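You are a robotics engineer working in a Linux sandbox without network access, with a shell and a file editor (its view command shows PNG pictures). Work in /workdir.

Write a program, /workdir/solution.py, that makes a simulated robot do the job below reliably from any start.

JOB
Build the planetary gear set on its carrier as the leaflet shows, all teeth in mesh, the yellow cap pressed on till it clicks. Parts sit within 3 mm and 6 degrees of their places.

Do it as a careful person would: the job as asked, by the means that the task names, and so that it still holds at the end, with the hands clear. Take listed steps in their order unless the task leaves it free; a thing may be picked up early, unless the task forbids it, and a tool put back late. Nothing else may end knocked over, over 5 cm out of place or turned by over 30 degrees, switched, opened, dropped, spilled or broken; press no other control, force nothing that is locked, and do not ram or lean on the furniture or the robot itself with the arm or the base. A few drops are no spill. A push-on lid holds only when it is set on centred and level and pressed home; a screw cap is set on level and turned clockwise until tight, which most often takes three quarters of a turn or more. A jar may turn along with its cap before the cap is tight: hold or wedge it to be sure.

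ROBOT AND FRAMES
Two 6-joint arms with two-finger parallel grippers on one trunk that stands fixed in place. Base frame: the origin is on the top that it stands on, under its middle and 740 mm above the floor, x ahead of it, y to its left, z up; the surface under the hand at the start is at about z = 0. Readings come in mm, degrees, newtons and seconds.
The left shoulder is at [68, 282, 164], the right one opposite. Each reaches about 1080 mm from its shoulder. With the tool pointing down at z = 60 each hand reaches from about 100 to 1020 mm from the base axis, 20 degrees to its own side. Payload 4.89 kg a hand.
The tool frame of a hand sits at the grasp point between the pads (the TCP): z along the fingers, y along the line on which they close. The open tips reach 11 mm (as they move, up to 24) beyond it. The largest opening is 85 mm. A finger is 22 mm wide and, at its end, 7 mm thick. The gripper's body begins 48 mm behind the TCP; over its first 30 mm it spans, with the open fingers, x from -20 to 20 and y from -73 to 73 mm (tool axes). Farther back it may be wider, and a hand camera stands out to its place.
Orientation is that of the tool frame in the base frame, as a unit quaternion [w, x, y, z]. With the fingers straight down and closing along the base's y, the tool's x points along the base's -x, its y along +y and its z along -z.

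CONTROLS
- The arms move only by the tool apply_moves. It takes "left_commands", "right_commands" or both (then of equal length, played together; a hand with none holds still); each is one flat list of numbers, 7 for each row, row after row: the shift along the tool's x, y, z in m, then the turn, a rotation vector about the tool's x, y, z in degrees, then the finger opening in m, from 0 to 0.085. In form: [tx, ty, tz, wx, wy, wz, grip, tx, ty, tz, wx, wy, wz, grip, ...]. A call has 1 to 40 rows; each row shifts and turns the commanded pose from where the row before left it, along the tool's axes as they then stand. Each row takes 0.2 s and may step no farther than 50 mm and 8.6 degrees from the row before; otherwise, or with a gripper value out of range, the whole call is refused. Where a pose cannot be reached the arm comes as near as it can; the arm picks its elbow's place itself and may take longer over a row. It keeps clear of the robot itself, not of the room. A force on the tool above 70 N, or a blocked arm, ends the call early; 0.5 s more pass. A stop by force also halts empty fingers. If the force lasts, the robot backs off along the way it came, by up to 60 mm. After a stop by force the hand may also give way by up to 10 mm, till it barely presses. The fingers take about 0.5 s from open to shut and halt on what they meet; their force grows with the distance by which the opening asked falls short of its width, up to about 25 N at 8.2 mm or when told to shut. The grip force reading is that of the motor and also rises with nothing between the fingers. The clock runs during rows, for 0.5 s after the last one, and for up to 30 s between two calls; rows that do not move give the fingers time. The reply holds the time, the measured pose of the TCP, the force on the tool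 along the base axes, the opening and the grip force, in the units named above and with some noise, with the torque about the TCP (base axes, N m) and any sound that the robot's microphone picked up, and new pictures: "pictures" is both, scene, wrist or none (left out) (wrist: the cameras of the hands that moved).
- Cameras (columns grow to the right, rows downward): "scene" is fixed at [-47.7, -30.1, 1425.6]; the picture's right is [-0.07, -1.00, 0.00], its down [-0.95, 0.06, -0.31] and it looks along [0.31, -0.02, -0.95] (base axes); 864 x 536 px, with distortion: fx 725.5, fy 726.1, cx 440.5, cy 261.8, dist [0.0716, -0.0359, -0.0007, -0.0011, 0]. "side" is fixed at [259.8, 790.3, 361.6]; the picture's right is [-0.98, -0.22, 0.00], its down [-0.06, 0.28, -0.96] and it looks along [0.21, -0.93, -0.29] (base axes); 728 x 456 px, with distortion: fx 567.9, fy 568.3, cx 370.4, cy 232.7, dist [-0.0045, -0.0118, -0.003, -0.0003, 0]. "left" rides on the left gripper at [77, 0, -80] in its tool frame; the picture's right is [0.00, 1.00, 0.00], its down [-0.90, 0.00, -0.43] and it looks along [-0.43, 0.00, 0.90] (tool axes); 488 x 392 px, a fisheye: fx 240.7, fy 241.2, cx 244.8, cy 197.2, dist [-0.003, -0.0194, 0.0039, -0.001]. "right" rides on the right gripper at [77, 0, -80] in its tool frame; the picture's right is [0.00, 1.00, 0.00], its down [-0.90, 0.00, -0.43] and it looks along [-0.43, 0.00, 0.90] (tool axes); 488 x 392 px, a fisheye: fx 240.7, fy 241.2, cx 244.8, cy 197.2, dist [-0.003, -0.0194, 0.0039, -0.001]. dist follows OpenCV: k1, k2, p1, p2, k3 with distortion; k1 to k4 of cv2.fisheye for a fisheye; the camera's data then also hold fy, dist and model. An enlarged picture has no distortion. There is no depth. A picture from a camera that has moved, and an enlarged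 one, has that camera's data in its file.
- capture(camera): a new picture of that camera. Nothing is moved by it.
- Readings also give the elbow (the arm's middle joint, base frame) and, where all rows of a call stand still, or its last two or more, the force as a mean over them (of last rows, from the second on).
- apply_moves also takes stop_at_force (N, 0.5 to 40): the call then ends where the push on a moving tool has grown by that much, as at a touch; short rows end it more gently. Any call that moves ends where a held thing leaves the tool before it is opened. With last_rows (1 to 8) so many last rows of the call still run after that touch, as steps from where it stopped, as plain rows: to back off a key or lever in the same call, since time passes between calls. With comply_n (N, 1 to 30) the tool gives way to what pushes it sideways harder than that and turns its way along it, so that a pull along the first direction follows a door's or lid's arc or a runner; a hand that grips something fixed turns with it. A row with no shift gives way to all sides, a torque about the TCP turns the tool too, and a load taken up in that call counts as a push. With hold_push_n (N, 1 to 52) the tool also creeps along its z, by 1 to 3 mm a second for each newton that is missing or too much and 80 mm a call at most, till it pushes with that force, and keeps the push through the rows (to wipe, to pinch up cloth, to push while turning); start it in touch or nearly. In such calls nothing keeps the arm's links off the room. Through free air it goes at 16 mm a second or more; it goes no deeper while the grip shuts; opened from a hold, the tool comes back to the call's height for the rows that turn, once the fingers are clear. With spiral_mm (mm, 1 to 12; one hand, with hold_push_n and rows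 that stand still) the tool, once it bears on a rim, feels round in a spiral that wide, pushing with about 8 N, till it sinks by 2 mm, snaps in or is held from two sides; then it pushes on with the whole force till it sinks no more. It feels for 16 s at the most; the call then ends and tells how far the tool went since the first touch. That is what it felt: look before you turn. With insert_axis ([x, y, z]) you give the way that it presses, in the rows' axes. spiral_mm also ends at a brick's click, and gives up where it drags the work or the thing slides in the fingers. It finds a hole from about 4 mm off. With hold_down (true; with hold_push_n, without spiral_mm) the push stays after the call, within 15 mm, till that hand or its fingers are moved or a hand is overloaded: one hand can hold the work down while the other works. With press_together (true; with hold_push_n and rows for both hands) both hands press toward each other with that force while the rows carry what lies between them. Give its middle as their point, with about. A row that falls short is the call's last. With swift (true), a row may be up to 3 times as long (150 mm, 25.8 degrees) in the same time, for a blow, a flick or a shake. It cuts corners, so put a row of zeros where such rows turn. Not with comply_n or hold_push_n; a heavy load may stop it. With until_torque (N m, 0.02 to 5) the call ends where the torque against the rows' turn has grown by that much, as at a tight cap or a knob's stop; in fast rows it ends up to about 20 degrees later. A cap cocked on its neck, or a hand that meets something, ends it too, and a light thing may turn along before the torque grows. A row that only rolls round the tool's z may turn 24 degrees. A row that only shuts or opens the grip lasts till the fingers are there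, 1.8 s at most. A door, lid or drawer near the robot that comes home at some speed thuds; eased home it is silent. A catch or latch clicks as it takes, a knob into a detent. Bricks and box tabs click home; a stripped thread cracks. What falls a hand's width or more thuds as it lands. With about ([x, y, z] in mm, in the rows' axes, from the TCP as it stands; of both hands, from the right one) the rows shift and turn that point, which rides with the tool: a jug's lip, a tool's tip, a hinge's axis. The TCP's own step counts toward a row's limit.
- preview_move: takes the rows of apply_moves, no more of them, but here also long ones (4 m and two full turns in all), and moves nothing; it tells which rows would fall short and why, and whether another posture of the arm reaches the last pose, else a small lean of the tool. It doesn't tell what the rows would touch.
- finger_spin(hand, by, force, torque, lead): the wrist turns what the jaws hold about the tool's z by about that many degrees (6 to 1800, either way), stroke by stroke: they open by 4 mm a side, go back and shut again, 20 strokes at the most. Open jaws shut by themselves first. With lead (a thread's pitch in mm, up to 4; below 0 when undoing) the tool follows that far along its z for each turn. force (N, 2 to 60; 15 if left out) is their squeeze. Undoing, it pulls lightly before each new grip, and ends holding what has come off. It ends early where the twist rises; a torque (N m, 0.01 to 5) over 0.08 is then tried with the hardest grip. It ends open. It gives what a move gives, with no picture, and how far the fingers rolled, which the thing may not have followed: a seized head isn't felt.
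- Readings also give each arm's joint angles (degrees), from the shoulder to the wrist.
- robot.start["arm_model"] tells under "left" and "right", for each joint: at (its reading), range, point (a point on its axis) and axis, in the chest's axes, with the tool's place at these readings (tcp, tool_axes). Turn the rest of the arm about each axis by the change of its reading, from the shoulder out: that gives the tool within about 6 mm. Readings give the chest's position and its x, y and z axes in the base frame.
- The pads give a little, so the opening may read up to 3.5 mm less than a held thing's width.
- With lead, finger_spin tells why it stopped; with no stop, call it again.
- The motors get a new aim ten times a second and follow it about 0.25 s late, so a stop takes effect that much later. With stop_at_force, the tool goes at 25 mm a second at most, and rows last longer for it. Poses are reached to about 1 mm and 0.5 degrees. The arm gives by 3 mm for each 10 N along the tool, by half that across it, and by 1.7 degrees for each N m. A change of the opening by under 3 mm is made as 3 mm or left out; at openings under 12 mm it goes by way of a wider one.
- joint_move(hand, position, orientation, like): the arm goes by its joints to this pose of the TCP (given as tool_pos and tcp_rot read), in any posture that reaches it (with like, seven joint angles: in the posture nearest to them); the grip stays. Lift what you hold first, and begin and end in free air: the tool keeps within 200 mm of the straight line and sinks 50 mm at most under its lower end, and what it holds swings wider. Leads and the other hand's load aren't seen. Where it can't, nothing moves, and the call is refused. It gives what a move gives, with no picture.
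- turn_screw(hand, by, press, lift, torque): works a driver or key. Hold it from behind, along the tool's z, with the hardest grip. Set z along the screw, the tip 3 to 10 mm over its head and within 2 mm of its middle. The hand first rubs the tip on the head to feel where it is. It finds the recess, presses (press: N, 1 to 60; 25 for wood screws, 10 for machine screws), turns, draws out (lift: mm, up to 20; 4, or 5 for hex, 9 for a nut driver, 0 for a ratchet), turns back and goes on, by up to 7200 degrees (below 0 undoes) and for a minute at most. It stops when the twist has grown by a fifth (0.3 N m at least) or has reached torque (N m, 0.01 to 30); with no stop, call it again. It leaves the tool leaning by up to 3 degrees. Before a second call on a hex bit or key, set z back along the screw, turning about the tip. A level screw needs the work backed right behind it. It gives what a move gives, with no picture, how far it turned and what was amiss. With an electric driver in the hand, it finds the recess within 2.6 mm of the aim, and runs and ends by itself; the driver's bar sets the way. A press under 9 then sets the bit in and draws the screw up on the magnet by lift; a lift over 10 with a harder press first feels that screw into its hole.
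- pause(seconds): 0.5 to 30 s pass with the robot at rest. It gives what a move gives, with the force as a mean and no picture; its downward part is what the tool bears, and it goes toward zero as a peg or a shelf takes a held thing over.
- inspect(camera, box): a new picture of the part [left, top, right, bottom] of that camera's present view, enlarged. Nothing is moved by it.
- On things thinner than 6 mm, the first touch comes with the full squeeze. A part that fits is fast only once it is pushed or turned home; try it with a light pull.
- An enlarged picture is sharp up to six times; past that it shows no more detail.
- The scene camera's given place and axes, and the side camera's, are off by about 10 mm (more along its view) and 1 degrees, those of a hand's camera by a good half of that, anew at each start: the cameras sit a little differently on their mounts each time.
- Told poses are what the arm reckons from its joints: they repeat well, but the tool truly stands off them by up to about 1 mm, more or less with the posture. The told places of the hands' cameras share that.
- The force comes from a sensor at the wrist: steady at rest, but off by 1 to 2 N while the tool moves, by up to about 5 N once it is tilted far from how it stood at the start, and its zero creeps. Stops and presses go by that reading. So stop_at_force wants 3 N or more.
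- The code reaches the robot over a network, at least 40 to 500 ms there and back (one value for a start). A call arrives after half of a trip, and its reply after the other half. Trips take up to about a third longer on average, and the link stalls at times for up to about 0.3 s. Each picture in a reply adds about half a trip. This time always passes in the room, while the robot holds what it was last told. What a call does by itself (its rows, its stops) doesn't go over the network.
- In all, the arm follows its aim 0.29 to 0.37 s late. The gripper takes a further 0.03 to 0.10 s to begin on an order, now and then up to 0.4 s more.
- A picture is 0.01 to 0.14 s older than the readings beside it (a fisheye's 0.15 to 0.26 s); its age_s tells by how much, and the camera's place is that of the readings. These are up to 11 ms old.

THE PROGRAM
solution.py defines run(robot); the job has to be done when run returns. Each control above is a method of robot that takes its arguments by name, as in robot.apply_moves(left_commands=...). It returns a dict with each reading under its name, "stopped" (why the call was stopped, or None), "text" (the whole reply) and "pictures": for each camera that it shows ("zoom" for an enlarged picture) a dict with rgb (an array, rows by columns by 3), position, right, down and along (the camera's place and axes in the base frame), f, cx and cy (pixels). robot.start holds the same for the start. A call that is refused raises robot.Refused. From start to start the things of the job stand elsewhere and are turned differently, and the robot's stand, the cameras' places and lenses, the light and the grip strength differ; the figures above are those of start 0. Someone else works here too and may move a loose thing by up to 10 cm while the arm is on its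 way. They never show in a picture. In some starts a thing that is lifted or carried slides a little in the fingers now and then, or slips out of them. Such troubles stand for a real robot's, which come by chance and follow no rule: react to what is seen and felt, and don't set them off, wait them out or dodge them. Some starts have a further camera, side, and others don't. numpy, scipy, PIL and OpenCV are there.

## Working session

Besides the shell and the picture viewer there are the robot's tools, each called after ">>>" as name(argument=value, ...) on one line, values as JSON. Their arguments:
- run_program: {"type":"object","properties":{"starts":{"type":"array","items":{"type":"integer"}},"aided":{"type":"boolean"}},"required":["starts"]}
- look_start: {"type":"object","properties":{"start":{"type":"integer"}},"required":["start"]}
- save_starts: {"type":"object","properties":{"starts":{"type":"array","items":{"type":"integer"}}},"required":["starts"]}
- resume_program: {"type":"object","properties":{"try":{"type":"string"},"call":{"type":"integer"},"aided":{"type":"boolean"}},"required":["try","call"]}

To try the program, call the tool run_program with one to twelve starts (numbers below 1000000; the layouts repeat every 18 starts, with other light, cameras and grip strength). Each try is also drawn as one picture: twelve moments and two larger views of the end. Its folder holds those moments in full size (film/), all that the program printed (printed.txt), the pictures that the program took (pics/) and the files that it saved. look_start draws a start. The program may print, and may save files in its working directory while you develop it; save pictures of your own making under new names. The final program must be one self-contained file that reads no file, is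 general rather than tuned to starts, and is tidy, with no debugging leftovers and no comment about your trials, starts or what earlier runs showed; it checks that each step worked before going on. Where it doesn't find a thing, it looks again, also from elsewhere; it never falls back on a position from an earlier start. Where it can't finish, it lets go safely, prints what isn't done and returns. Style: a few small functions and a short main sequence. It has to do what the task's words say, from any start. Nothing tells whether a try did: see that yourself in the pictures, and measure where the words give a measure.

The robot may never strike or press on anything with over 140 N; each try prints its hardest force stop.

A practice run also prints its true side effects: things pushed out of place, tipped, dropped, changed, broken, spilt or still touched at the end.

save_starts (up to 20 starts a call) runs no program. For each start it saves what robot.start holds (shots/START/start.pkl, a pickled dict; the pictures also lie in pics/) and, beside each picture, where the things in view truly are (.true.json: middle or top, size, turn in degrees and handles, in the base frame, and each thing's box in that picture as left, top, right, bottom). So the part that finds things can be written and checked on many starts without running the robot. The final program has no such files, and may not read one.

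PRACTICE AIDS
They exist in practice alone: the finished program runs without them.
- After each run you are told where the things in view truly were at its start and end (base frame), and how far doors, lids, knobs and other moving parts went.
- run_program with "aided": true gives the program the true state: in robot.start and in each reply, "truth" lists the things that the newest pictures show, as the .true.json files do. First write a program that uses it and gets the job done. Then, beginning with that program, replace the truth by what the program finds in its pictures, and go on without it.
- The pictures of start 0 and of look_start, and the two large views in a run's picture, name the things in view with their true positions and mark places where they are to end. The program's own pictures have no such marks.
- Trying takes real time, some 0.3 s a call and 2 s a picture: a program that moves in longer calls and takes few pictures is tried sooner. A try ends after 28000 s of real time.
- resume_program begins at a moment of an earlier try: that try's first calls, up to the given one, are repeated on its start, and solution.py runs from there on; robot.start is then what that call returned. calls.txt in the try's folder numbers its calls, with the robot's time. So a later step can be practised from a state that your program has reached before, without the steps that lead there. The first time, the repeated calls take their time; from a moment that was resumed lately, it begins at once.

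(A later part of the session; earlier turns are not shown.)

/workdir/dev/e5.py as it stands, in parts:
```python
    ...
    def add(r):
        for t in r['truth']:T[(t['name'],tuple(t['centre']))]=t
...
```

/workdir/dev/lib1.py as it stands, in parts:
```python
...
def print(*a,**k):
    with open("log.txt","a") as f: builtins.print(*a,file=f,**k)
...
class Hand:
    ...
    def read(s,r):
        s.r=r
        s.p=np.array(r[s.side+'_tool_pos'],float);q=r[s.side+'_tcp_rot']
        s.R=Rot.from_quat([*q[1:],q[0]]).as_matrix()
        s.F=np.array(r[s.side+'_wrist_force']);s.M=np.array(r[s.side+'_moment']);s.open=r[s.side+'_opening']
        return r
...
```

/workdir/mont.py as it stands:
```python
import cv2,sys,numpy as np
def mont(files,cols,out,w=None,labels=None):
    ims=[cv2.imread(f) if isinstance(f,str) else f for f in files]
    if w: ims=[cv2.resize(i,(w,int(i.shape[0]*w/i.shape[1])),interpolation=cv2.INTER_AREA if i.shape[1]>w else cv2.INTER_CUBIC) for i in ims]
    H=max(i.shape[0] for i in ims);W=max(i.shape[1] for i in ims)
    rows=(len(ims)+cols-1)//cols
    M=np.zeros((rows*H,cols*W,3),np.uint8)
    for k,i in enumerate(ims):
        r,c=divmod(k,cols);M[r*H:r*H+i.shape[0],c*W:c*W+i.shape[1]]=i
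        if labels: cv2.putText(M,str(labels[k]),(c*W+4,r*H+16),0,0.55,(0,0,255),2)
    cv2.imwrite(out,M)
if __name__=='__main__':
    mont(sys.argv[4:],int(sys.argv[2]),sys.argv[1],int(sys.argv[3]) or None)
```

View /workdir/v/a.png

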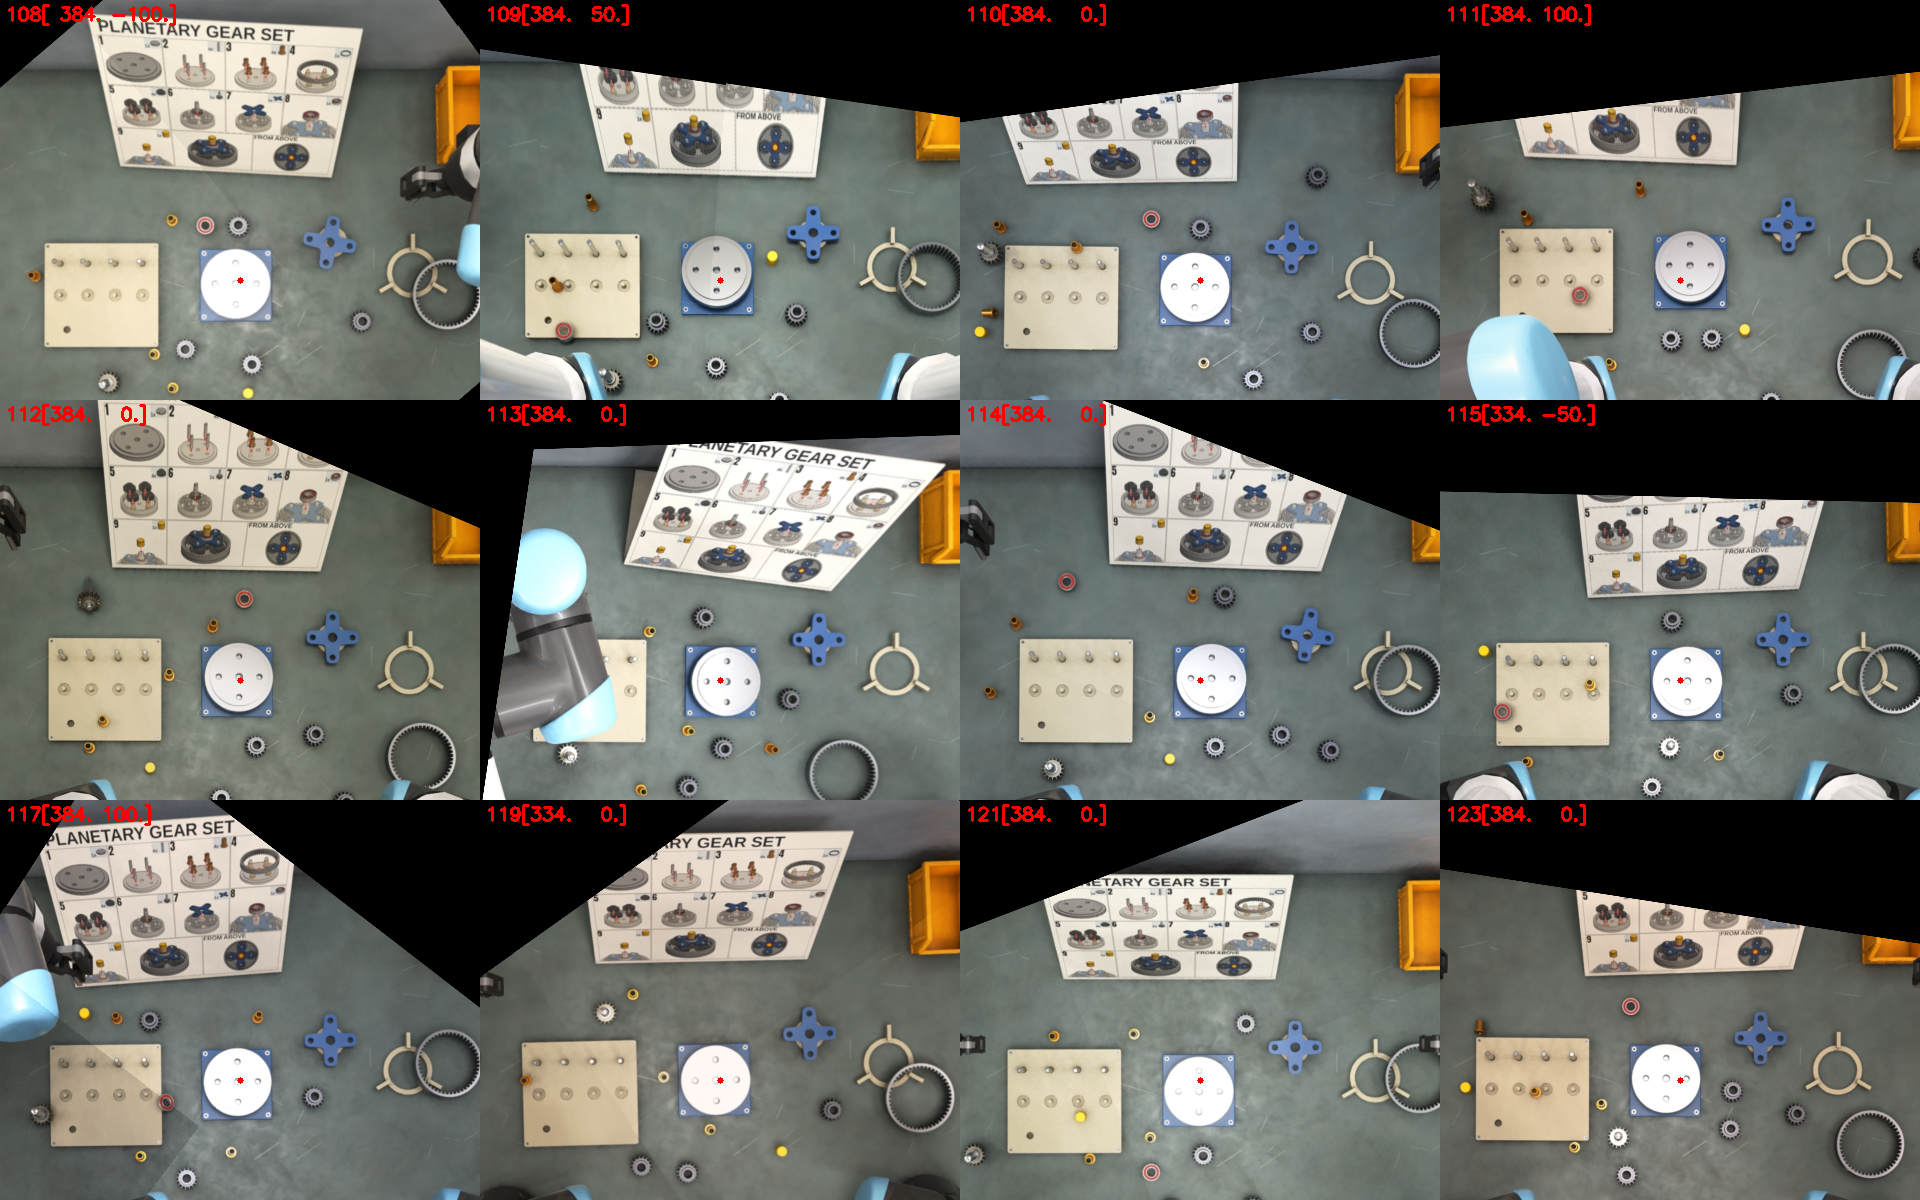

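```bash
mkdir -p /workdir/src; cd /workdir; cat > src/a_geometry.py <<'E'
"""Builds the planetary gear set of the leaflet on its carrier.

Every part is found by fitting a model of its edges to the pictures, is measured again in the
fingers, lowered into its place by feel and then checked. Lengths are in mm, angles in degrees,
and a pose is a 4 x 4 matrix in the base frame.
"""
import itertools
from functools import cached_property

import cv2
import numpy as np
from numpy.linalg import inv, norm
from scipy.optimize import least_squares
from scipy.spatial.transform import Rotation

X, Y, Z = np.eye(3)


# ---------------------------------------------------------------- poses

def shift(x=0.0, y=0.0, z=0.0):
    pose = np.eye(4)
    pose[:3, 3] = x, y, z
    return pose


def turn(axis, degrees=1.0):
    pose = np.eye(4)
    pose[:3, :3] = Rotation.from_rotvec(np.multiply(axis, degrees), degrees=True).as_matrix()
    return pose


def carry(pose, points):
    return points @ pose[:3, :3].T + pose[:3, 3]


def spin_of(pose):
    return Rotation.from_matrix(pose[:3, :3]).as_rotvec(degrees=True)


def tilt_of(pose):
    return np.degrees(np.arccos(np.clip(pose[2, 2], -1, 1)))


def bearing_of(vector):
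    return np.degrees(np.arctan2(vector[1], vector[0]))


def wrap(angle, period=360.0):
    return (angle + period / 2) % period - period / 2


def nudge(pose, step):
    """The pose, shifted by step[:3] and turned about its own origin by step[3:] (outer axes)."""
    return shift(*pose[:3, 3] + step[:3]) @ turn(step[3:]) @ shift(*-pose[:3, 3]) @ pose


def upright(pose):
    """The pose with its tilt taken out."""
    axis = np.cross(pose[:3, 2], Z)
    return nudge(pose, np.r_[0, 0, 0, axis / (norm(axis) + 1e-12) * tilt_of(pose)])


E
cat > src/b_shapes.py <<'E'
# ---------------------------------------------------------------- models of the things

def circle(r, z, x=0.0, y=0.0):
    """Edge points of a circle, as rows of place and direction."""
    a = np.linspace(0, 2 * np.pi, int(np.clip(3 * r, 20, 96)), endpoint=False)
    return np.c_[x + r * np.cos(a), y + r * np.sin(a), z + 0 * a, -np.sin(a), np.cos(a), 0 * a]


def line(*corners, step=2.5):
    """Edge points along straight lines from corner to corner."""
    rows = []
    for a, b in zip(np.array(corners[:-1], float), np.array(corners[1:], float)):
        count = max(1, round(norm(b - a) / step))
        rows += [np.r_[a + (b - a) * (k + 0.5) / count, (b - a) / norm(b - a)] for k in range(count)]
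    return np.array(rows)


def around(count, *edges):
    """The edges, repeated evenly round the z axis."""
    rows = np.vstack(edges)
    turns = [turn(Z, 360 * k / count) for k in range(count)]
    return np.vstack([np.c_[carry(t, rows[:, :3]), carry(t, rows[:, 3:])] for t in turns])


def ridges(count, root, tip, z):
    """Both edges of the ridge on each tooth of a gear; one tooth lies on x."""
    return around(count, *[line((root, 0.6 * s, z), (tip, 0.25 * s, z), step=1.3) for s in (-1, 1)])


class Shape:
    """A thing in its own frame, with z along its axis and the origin in its foot.

    drums: (bore radius, outer radius, from z, to z) of the round bodies that it consists of
    edges: what a camera sees of it, the drums' outlines and the ridges of its teeth aside
    hue: the range of its colour, None for a grey or bare thing
    grips: (radius, from z, to z) of the stretches by which the fingers may take it
    rests: (tilt, height of the origin) of the ways in which it can lie on a flat top
    period: the turn about its axis after which it looks the same, None for a round thing
    """

    def __init__(self, name, drums, edges, hue=None, teeth=None, grips=(), rests=((0, 0),), period=None):
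        self.name, self.hue, self.grips, self.rests, self.period = name, hue, grips, rests, period
        self.drums, self.edges = np.reshape(drums, (-1, 4)), np.vstack(edges)
        self.teeth = teeth
        skin = [circle(r, z) for _, r, low, high in drums for z in np.linspace(low, high, int((high - low) / 4) + 2)]
        self.skin = np.vstack([self.edges, *skin] + ([] if teeth is None else [teeth]))[:, :3]
        self.height = self.skin[:, 2].max()
        self.middle = Z * self.height / 2
        self.size = norm(self.skin - self.middle, axis=1).max()

    def seen_from(self, eye, teeth=False):
        """The edge points that an eye at this place in the thing's frame can see."""
        rows = [self.edges] + ([self.teeth] if teeth and self.teeth is not None else [])
        for _, r, low, high in self.drums:
            if norm(eye[:2]) > 2 * r and high - low > 4 and abs(eye[2]) < 4 * norm(eye[:2]):
                for side in (-1, 1):
                    a = np.arctan2(eye[1], eye[0]) + side * np.arccos(r / norm(eye[:2]))
                    rows.append(line(*[(r * np.cos(a), r * np.sin(a), z) for z in (low, high)]))
        rows = np.vstack(rows)
        return rows[~self.hides(rows[:, :3], eye)]

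    def hides(self, points, eye):
        rays = (eye - points) / norm(eye - points, axis=1, keepdims=True)
        path = points[:, None] + rays[:, None] * np.geomspace(0.7, 90, 22)[:, None]
        r, z = norm(path[..., :2], axis=2)[..., None], path[..., 2:]
        bore, outer, low, high = self.drums.T
        return ((r > bore + 0.15) & (r < outer - 0.15) & (z > low + 0.1) & (z < high - 0.1)).any(axis=(1, 2))


ORANGE, YELLOW, RED, BLUE = (15, 52), (46, 68), (-22, 14), (200, 235)
PITCH = 40.0

CARRIER = Shape('carrier', [(7.25, 57.1, 30, 34), (0, 68, 6, 30)],
                [circle(7.25, 34), circle(57.1, 34), circle(67.2, 30),
                 around(4, circle(6.15, 34, PITCH), circle(4.7, 6.7, 63, 63), line((70, -66, 6), (70, 66, 6), step=8))],
                hue=BLUE, period=90)
PIN = Shape('pin', [(0, 5, 1.3, 44.7)], [circle(3.7, 46), circle(5, 44.7), circle(3.7, 0), circle(5, 1.3)],
            grips=[(5, 20, 45)], rests=[(0, 0), (90, 5)])
BUSH = Shape('bush', [(5.3, 11, 0, 3), (5.3, 7.6, 3, 23.6)],
             [circle(5.3, 24.5), circle(6.7, 24.5), circle(7.6, 23.6), circle(11, 3), circle(11, 0), circle(5.6, 0)],
             hue=ORANGE, grips=[(7.6, 4, 23.6)], rests=[(0, 0), (99, 10.9), (180, 24.5)])
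RING = Shape('ring gear', [(63.1, 68.2, 0, 17)], [circle(68.2, 17), circle(63.1, 17), circle(68.2, 0)],
             teeth=ridges(48, 62.6, 58.4, 17))
PLANET = Shape('planet gear', [(7.85, 16.8, 0, 14), (7.85, 13, 14, 21.5)],
               [circle(9, 22), circle(7.85, 21), circle(12.5, 22), circle(13, 14), circle(16.8, 14)],
               teeth=ridges(16, 17.3, 21.9, 14), grips=[(13, 14, 21.5), (22, 1, 13)])
SUN = Shape('sun gear', [(0, 6, 0, 13), (0, 16.8, 13, 27), (0, 11, 27, 34), (0, 8.3, 34, 57), (0, 7, 57, 71)],
            [circle(7, 71), circle(11, 34), circle(11, 27), circle(16.8, 27), circle(16.8, 13), circle(6, 0.5)],
            teeth=ridges(16, 17.3, 21.9, 27), grips=[(8.3, 36, 57)], rests=[(0, 0), (109, 29.6)])
ARM = [(17.5, 15.0, 6), (44, 12.6, 6), (49.5, 10, 6), (52, 4.5, 6)]
PLATE = Shape('carrier plate', [], [circle(9.9, 6), around(4, circle(6.4, 6, PITCH),
              line(*ARM, *[(x, -y, z) for x, y, z in ARM[::-1]]))], hue=BLUE, rests=[(0, 0), (0, 10)], period=90)
BEARING = Shape('bearing', [(8.5, 17.5, 0.6, 9.4)],
                [circle(9.1, 10), circle(16.8, 10), circle(10.9, 9.8), circle(15.1, 9.8), circle(17.5, 0.6)],
                hue=RED, grips=[(17.5, 0, 10)])
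CAP = Shape('cap', [(0, 10.1, 0, 16.1)], [circle(9, 17), circle(10.1, 16.1), circle(10.1, 0)],
            hue=YELLOW, grips=[(10.1, 0, 16)], rests=[(0, 0), (90, 10.1), (180, 17)])


E
cat > src/c_vision.py <<'E'
# ---------------------------------------------------------------- pictures

class View:
    """A picture without distortion and the pose of the camera that took it."""

    def __init__(self, rgb, pose, f, centre):
        self.rgb, self.pose, self.f, self.centre = rgb, pose, f, np.array(centre, float)

    @property
    def eye(self):
        return self.pose[:3, 3]

    @cached_property
    def tone(self):
        return cv2.GaussianBlur(16 * np.sqrt(self.rgb.astype(np.float32) + 4), (0, 0), 0.8)

    @cached_property
    def flow(self):
        """The direction of the edges as a doubled angle: of length 1 on an edge, 0 off it."""
        dx, dy = (cv2.Scharr(self.tone, -1, k, 1 - k, scale=1 / 32) for k in (1, 0))
        tensor = np.dstack([(dx * dx - dy * dy).sum(2), (2 * dx * dy).sum(2), (dx * dx + dy * dy).sum(2)])
        tensor = cv2.GaussianBlur(tensor, (0, 0), 0.7)
        return tensor[..., :2] / (tensor[..., 2:] + 40)

    def tinted(self, hue):
        h, s, v = cv2.split(cv2.cvtColor(self.rgb.astype(np.float32), cv2.COLOR_RGB2HSV))
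        return (((h - hue[0]) % 360 < hue[1] - hue[0]) & (s > 0.4) & (v > 40)).astype(np.float32)

    def project(self, points):
        local = (points - self.eye) @ self.pose[:3, :3]
        return self.centre + self.f * local[..., :2] / np.maximum(local[..., 2:], 1)

    def ground(self, pixels, z):
        rays = np.insert((pixels - self.centre) / self.f, 2, 1, axis=-1) @ self.pose[:3, :3].T
        return self.eye + rays * (z - self.eye[2]) / np.minimum(rays[..., 2:], -0.05)

    def shows(self, pixels):
        return ((pixels > 2) & (pixels < np.array(self.rgb.shape[1::-1]) - 3)).all(axis=-1)

    def overhead(self, place, reach, scale):
        """The square round a place as a camera looking straight down from the same spot would show it."""
        size = int(2 * reach * scale)
        flat = View(None, shift(*self.eye) @ turn(X, 180), scale * (self.eye[2] - place[2]), (0, 0))
        flat.centre = size / 2 - flat.project(place)
        pixels = self.project(flat.ground(np.mgrid[:size, :size].T, place[2])).astype(np.float32)
        excess = self.f / norm(place - self.eye) / scale
        rgb = cv2.GaussianBlur(self.rgb, (0, 0), 0.4 * excess) if excess > 1.3 else self.rgb
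        flat.rgb = cv2.remap(rgb, pixels, None, cv2.INTER_LINEAR, borderMode=cv2.BORDER_REPLICATE)
        return flat

    def outline(self, shape, pose, teeth=False):
        """The visible edge points of a thing at a pose: in its own frame, as pixels, and their normals."""
        rows = shape.seen_from(carry(inv(pose), self.eye), teeth)
        return (rows[:, :3], *self.trace(rows, pose))

    def trace(self, rows, pose):
        pixels = self.project(carry(pose, rows[:, :3]))
        along = self.project(carry(pose, rows[:, :3] + 0.1 * rows[:, 3:])) - pixels
        return pixels, along[:, ::-1] * (-1, 1) / (norm(along, axis=1, keepdims=True) + 1e-9)

    def agreement(self, pixels, normals):
        """For each edge point, how well the picture's edges there run the same way, from -1 to 1."""
        flow = cv2.remap(self.flow, pixels[None].astype(np.float32), None, cv2.INTER_LINEAR)[0]
        return (flow * doubled(normals)).sum(axis=1)

    def nearest_edges(self, pixels, normals, reach):
        """The picture's edge across from each point, within reach pixels, and whether there is one."""
        steps = np.arange(-reach - 1, reach + 1.1, 0.5)
        probes = (pixels[:, None] + steps[:, None] * normals[:, None]).astype(np.float32)
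        tones = cv2.remap(self.tone, probes, None, cv2.INTER_CUBIC, borderMode=cv2.BORDER_REPLICATE)
        slope = norm(tones[:, 2:] - tones[:, :-2], axis=2)
        before, here, after, steps = slope[:, :-2], slope[:, 1:-1], slope[:, 2:], steps[2:-2]
        best = (((here >= after) & (here > before)) * np.minimum(here, 20) * np.exp(-1.4 * (steps / reach) ** 2)).argmax(1)
        before, here, after = (v[np.arange(len(best)), best] for v in (before, here, after))
        offset = steps[best] + np.clip(0.25 * (before - after) / np.minimum(before - 2 * here + after, -1e-6), -0.5, 0.5)
        edges = pixels + offset[:, None] * normals
        return edges, self.shows(pixels) & (here >= np.maximum(before, after)) & (self.agreement(edges, normals) > 0.2)


def doubled(normals):
    return np.c_[normals[:, 0] ** 2 - normals[:, 1] ** 2, 2 * normals[:, 0] * normals[:, 1]]


def slide(view, shape, pose, reach):
    """Slides the thing's outline over the picture by up to reach; gives the best score and its pose."""
    _, pixels, normals = view.outline(shape, pose, teeth=True)
    middle = carry(pose, shape.middle)
    depth = (middle - view.eye) @ view.pose[:3, 2]
    margin, cells = int(reach * view.f / depth), np.round(pixels).astype(int)
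    corner, size = cells.min(axis=0), np.ptp(cells, axis=0) + 1
    template = np.zeros((size[1], size[0], 2), np.float32)
    np.add.at(template, tuple((cells - corner).T[::-1]), doubled(normals) / len(cells))
    window = cv2.warpAffine(view.flow, np.c_[np.eye(2), margin - corner], tuple(size + 2 * margin), flags=cv2.INTER_NEAREST)
    _, score, _, best = cv2.minMaxLoc(cv2.matchTemplate(window, template, cv2.TM_CCORR))
    return score, shift(*view.pose[:3, :2] @ (np.array(best) - margin) * depth / view.f) @ pose


def phase(views, shape, pose):
    """The pose of a gear, turned about its axis till the ridges of its teeth lie on those in the pictures."""
    period = 360 / (48 if shape is RING else 16)
    poses = [pose @ turn(Z, a) for a in np.linspace(-period / 2, period / 2, 30, endpoint=False)]
    return max(poses, key=lambda p: sum(v.agreement(*v.trace(shape.teeth, p)).sum() for v in views))


def fit(views, shape, pose, freedom, reaches=(1.5, 1.0, 0.6, 0.4, 0.4)):
    """Draws the thing's edges onto those in the pictures; gives a score from 0 to 1 and the pose.

    freedom is how far the pose may be off: three shifts, then three turns, along the outer axes.
    """
    total, probe = np.zeros(6), 0.01
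    for count, reach in enumerate(reaches):
        teeth = shape.teeth is not None and count > 1
        if teeth and count == 2:
            pose = phase(views, shape, pose)
        slopes, errors = [np.diag(1 / np.array(freedom, float))], [-total / freedom]
        for view in views:
            points, pixels, normals = view.outline(shape, pose, teeth)
            scale = view.f / norm(pose[:3, 3] - view.eye)
            span = max(reach * scale, 1.2)
            edges, found = view.nearest_edges(pixels, normals, span)
            error = ((edges - pixels) * normals).sum(axis=1)
            weight = found / np.sqrt(1 + (3 * error / span) ** 2) / (0.5 * scale)
            moved = [view.project(carry(nudge(pose, probe * step), points)) - pixels for step in np.eye(6)]
            slopes.append((np.array(moved) * normals).sum(axis=2).T / probe * weight[:, None])
            errors.append(error * weight)
        step = np.linalg.lstsq(np.vstack(slopes), np.concatenate(errors), rcond=None)[0]
        pose, total = nudge(pose, step), total + step
    return np.mean([v.agreement(*v.outline(shape, pose, teeth=True)[1:]).mean() for v in views]), pose


E
cat > dev/t.py <<'E'
import sys,pickle,glob,time;sys.path[:0]=['/workdir']
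from mont import mont
for f in sorted(glob.glob('/workdir/src/[a-z]_*.py')): exec(compile(open(f).read(),f,'exec'))
np.set_printoptions(precision=2,suppress=True,linewidth=200)
def load(f): return pickle.load(open(f,'rb'))
def mk(pic,d=None):
    T=np.eye(4);T[:3,:3]=Rotation.from_matrix(np.array([pic['right'],pic['down'],pic['along']]).T).as_matrix();T[:3,3]=pic['position']
    if d is not None: T=T@shift(*d[:3])@turn(np.degrees(d[3:]))
    return View(pic['rgb'],T,pic['f'],(pic['cx'],pic['cy']))
def draw(v,items,scale=1,col=(255,0,255),crop=None):
    im=cv2.resize(v.rgb[:,:,::-1],None,fx=scale,fy=scale,interpolation=cv2.INTER_CUBIC).copy()
    for sh,pose in items:
        for u in v.outline(sh,pose,True)[1]:
            if np.abs(u).max()<5000: cv2.circle(im,tuple(np.round(((u+.5)*scale-.5)*16).astype(int)),12,col,-1,cv2.LINE_AA,4)
    return im
KIND={'planet pin':PIN,'flanged bush':BUSH,'ring gear':RING,'planet gear':PLANET,'sun gear':SUN,'carrier plate':PLATE,'ball bearing':BEARING}
def desc(p): return '%s tilt %.1f yaw %.1f'%(p[:3,3],tilt_of(p),bearing_of(upright(p)[:3,0]))
E
cat > dev/t1.py <<'E'
exec(open('/workdir/dev/t.py').read())
D={s:load(f'/workdir/dev/d_{s}.pkl') for s in('left','right')}
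out=[]
for n,sh,z in(('pin',PIN,3),('bush',BUSH,0),('sun',SUN,0),('planet',PLANET,0),('bearing',BEARING,0),('cap',CAP,0),('plate',PLATE,10),('ring',RING,3)):
    L=[load(f'/workdir/runs/006_start0/{n}{k}.pkl') for k in range(3)]
    V=[mk(l['pic'],D[l['side']]) for l in L];c=L[0]['X'];print(n,c)
    P=[]
    for v in V:
        t=time.time()
        o=v.overhead(np.array([c[0],c[1],z+sh.height/2]),sh.size+25,1.5)
        yaws=np.arange(0,90,4) if sh is PLATE else ([0,7.5,15] if sh.teeth is not None else [0])
        s,p=max((slide(o,sh,shift(c[0],c[1],z)@turn(Z,a),12) for a in yaws),key=lambda t:t[0])
        s2,p2=fit([v],sh,p,[5,5,.3,.5,.5,10] if sh is not RING else [5,5,3,3,3,10]);P.append(p2)
        print('  %.2f'%s,p[:3,3],'%.2f'%s2,desc(p2),'%.2fs'%(time.time()-t))
    s,p=fit(V,sh,P[0],[5,5,5,5,5,10]);print('  all %.2f'%s,desc(p))
    out+=[draw(v,[(sh,p)]) for v in V]
mont(out,6,'/workdir/v/a.png',w=330)
E
python3 dev/t1.py
```

```text
pin [427. 138.  30.]
  0.83 [426.33 138.67   3.  ] 0.90 [426.29 138.66   3.01] tilt 0.1 yaw -0.0 0.03s
  0.55 [426.33 137.33   3.  ] 0.66 [426.46 138.11   3.01] tilt 0.2 yaw -0.1 0.03s
  0.33 [427.   139.33   3.  ] 0.44 [426.22 138.75   3.02] tilt 0.0 yaw -0.0 0.03s
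  all 0.61 [426.18 138.66   3.38] tilt 0.1 yaw -0.0
bush [403. 299.  12.]
  0.91 [402.33 299.67  -0.  ] 0.86 [402.42 299.43   0.02] tilt 0.1 yaw -0.0 0.03s
  0.87 [402.33 299.67  -0.  ] 0.82 [402.26 299.59   0.06] tilt 0.1 yaw -0.0 0.03s
  0.86 [402.33 299.67  -0.  ] 0.81 [402.21 299.47   0.05] tilt 0.2 yaw 0.0 0.03s
  all 0.81 [402.31 299.44   0.03] tilt 0.2 yaw -0.0
sun [193. 148.  36.]
  0.60 [192.33 148.67  -0.  ] 0.74 [192.34 148.94  -0.03] tilt 0.0 yaw 5.8 0.04s
  0.52 [193.   148.67  -0.  ] 0.69 [192.62 148.6    0.  ] tilt 0.1 yaw 5.8 0.05s
  0.53 [192.33 148.67  -0.  ] 0.69 [192.29 148.83  -0.03] tilt 0.1 yaw 5.7 0.05s
  all 0.69 [192.37 148.86  -0.07] tilt 0.0 yaw 5.7
planet [258.  -1.  11.]
  0.77 [256.67  -1.     0.  ] 0.88 [256.96  -0.74  -0.01] tilt 0.0 yaw 14.9 0.04s
  0.56 [257.33  -1.     0.  ] 0.70 [257.47  -0.96   0.08] tilt 0.1 yaw 14.9 0.04s
  0.63 [257.33  -1.     0.  ] 0.71 [257.37  -0.75   0.03] tilt 0.1 yaw 14.9 0.04s
  all 0.66 [257.29  -0.82   0.18] tilt 0.1 yaw 14.9
bearing [503. -40.   5.]
  0.94 [501.67 -39.33  -0.  ] 0.86 [501.84 -39.22  -0.06] tilt 0.0 yaw 0.0 0.03s
  0.93 [502.33 -39.33  -0.  ] 0.79 [501.8  -38.97   0.03] tilt 0.1 yaw -0.0 0.03s
  0.89 [501. -40.   0.] 0.64 [501.54 -39.37  -0.06] tilt 0.1 yaw 0.0 0.03s
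  all 0.81 [501.84 -39.12  -0.2 ] tilt 0.2 yaw 0.0
cap [ 175. -128.    8.]
  0.92 [ 170.33 -123.33   -0.  ] 0.30 [ 170.23 -123.38   -0.  ] tilt 0.0 yaw -0.0 0.03s
  0.88 [ 171.   -123.33   -0.  ] 0.74 [ 170.96 -123.66   -0.06] tilt 0.1 yaw 0.0 0.03s
  0.86 [ 171.   -123.33   -0.  ] 0.75 [ 171.34 -123.27   -0.06] tilt 0.1 yaw -0.0 0.03s
  all 0.46 [ 171.2  -123.45    0.51] tilt 2.8 yaw -0.0
plate [ 468. -284.   13.]
  0.86 [ 466.67 -284.67   10.  ] 0.82 [ 466.98 -284.53   10.27] tilt 0.1 yaw 79.3 0.10s
  0.85 [ 466.   -284.67   10.  ] 0.77 [ 466.53 -284.61   10.19] tilt 0.3 yaw 79.3 0.10s
  0.82 [ 466.67 -284.67   10.  ] 0.75 [ 467.08 -284.81   10.13] tilt 0.0 yaw 79.2 0.10s
  all 0.74 [ 466.95 -284.64   10.17] tilt 0.2 yaw 79.2
ring [ 366. -514.   11.]
  0.31 [ 365.33 -512.67    3.  ] 0.78 [ 364.88 -514.09    2.23] tilt 1.5 yaw 3.3 0.05s
  0.34 [ 364.67 -512.67    3.  ] 0.61 [ 364.44 -513.56    2.57] tilt 0.8 yaw 3.2 0.05s
  0.36 [ 365.33 -518.67    3.  ] 0.28 [ 365.   -518.74    3.37] tilt 0.9 yaw 0.5 0.05s
  all 0.72 [ 364.87 -514.25    2.1 ] tilt 1.9 yaw 3.3
```

View /workdir/v/a.png

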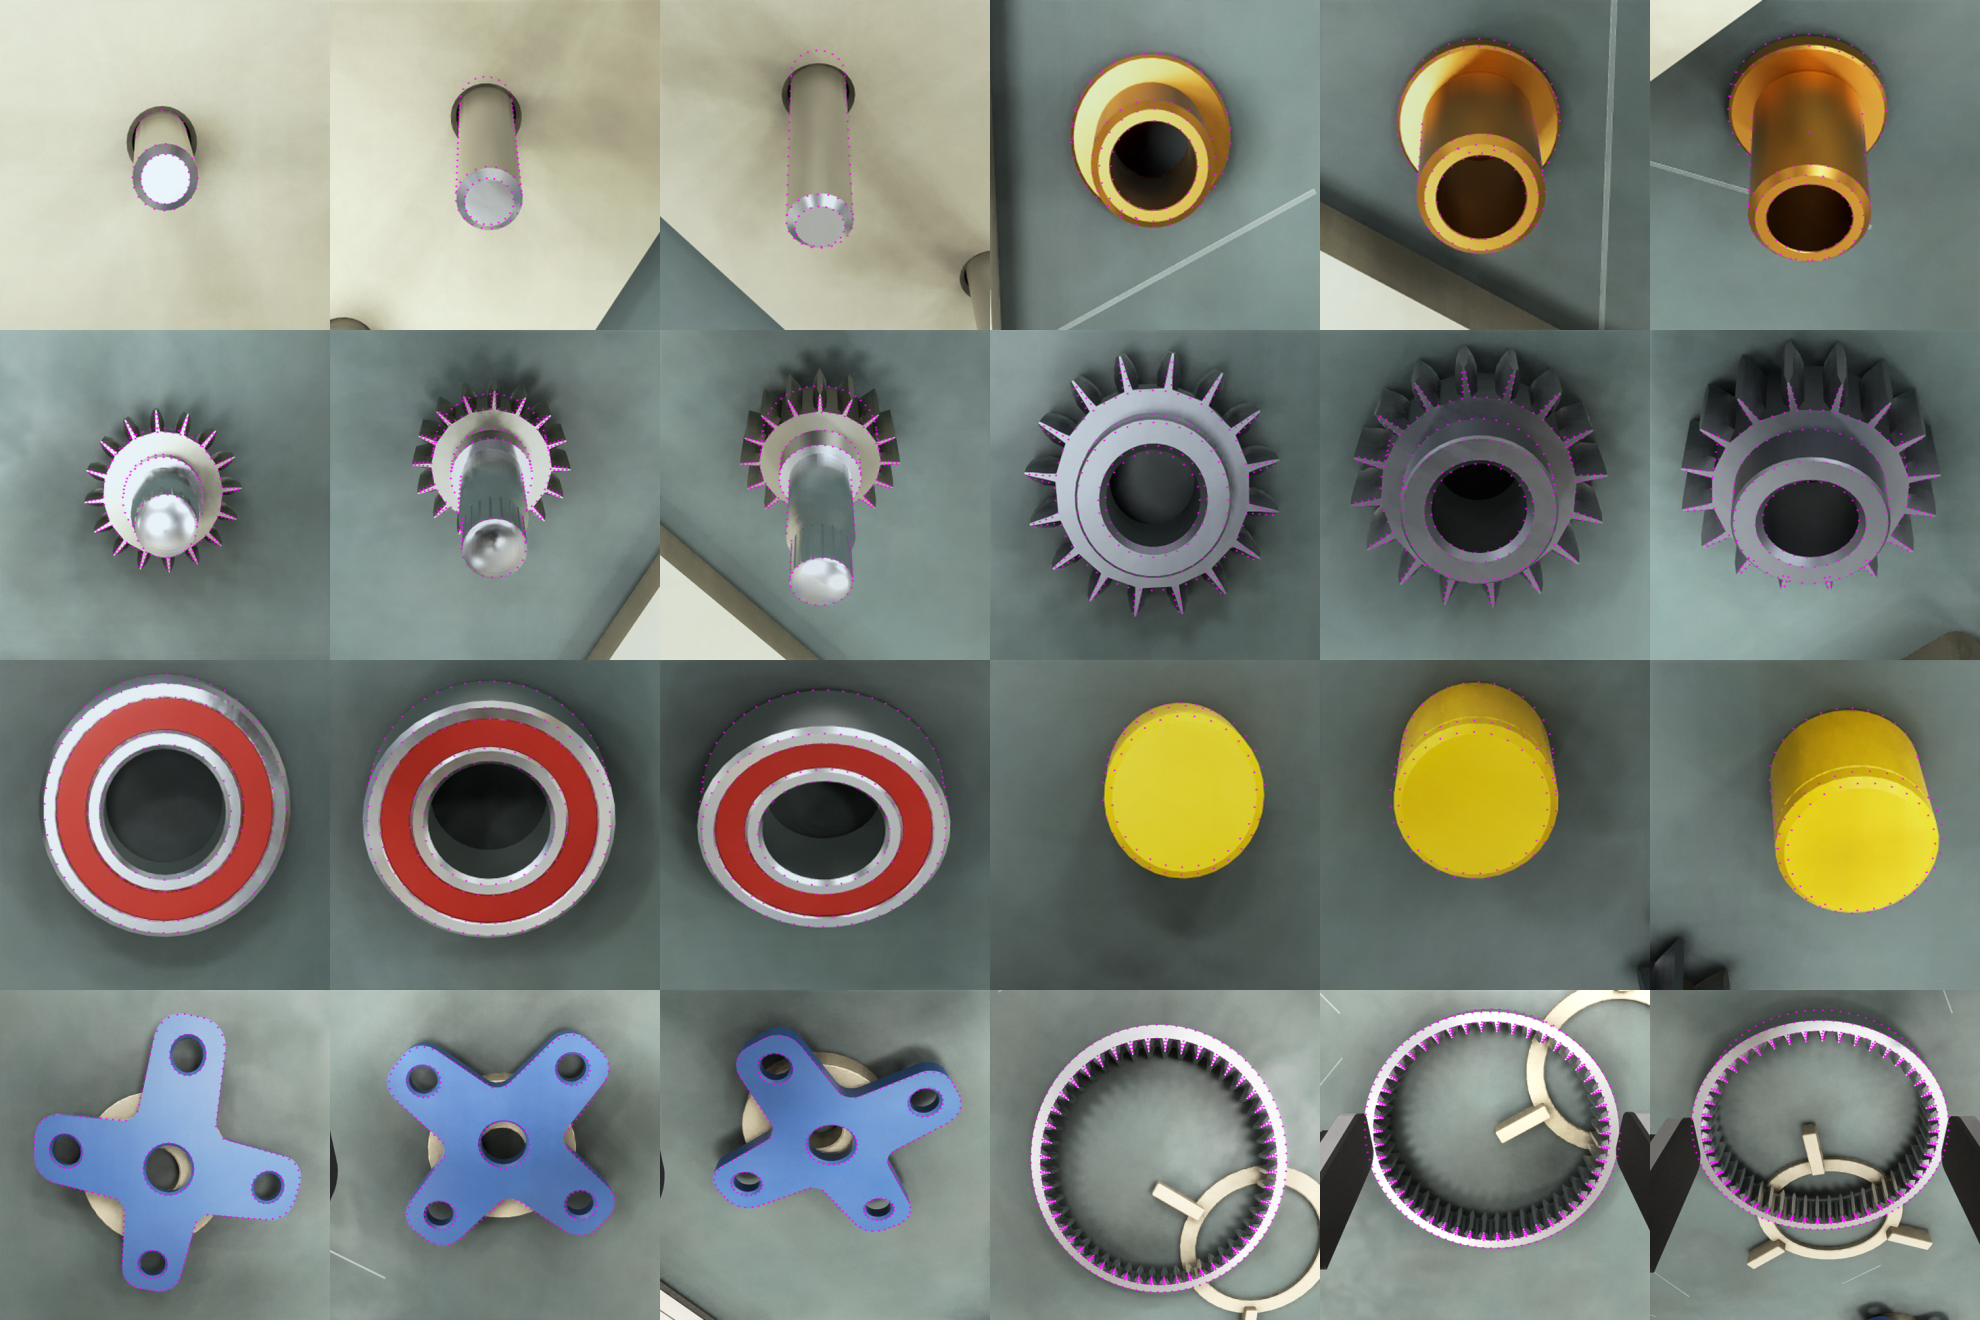

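```bash
cd /workdir; cat > dev/t2.py <<'E'
exec(open('/workdir/dev/t.py').read())
# board and leaflet measures from start 112 / 108 survey
out=[]
d=load('/workdir/runs/009_start113/survey.pkl');pins=sorted([t['centre'] for t in d['truth'] if t['name']=='planet pin'],key=lambda c:c[1]);print(pins)
for z in d['HZ'][:2]:
    v=mk(z);c=np.array([pins[0][0]-80,pins[0][1]+81,12.])
    o=v.overhead(c,140,3.3);im=o.rgb[:,:,::-1].copy()
    for k in range(-12,13,2):
        u=o.project(c+[k*10,0,0]).astype(int);cv2.putText(im,str(k*10),(u[0]-10,14),0,.4,(0,0,255),1);cv2.line(im,(u[0],16),(u[0],26),(0,0,255))
        u=o.project(c+[0,k*10,0]).astype(int);cv2.putText(im,str(k*10),(12,u[1]+4),0,.4,(0,0,255),1);cv2.line(im,(0,u[1]),(10,u[1]),(0,0,255))
    print(o.project(c))
    out.append(im)
mont(out,2,'/workdir/v/a.png')
mont(['/workdir/start0/pics/000_side.png','/workdir/runs/006_start0/grip15.jpg','/workdir/runs/006_start0/gripx.jpg'],3,'/workdir/v/b.png',w=660)
E
python3 dev/t2.py
```

```text
[[427.0, 184.0, 26.0], [427.0, 238.0, 26.0], [427.0, 292.0, 26.0], [427.0, 346.0, 26.0]]
[462. 462.]
[462. 462.]
```

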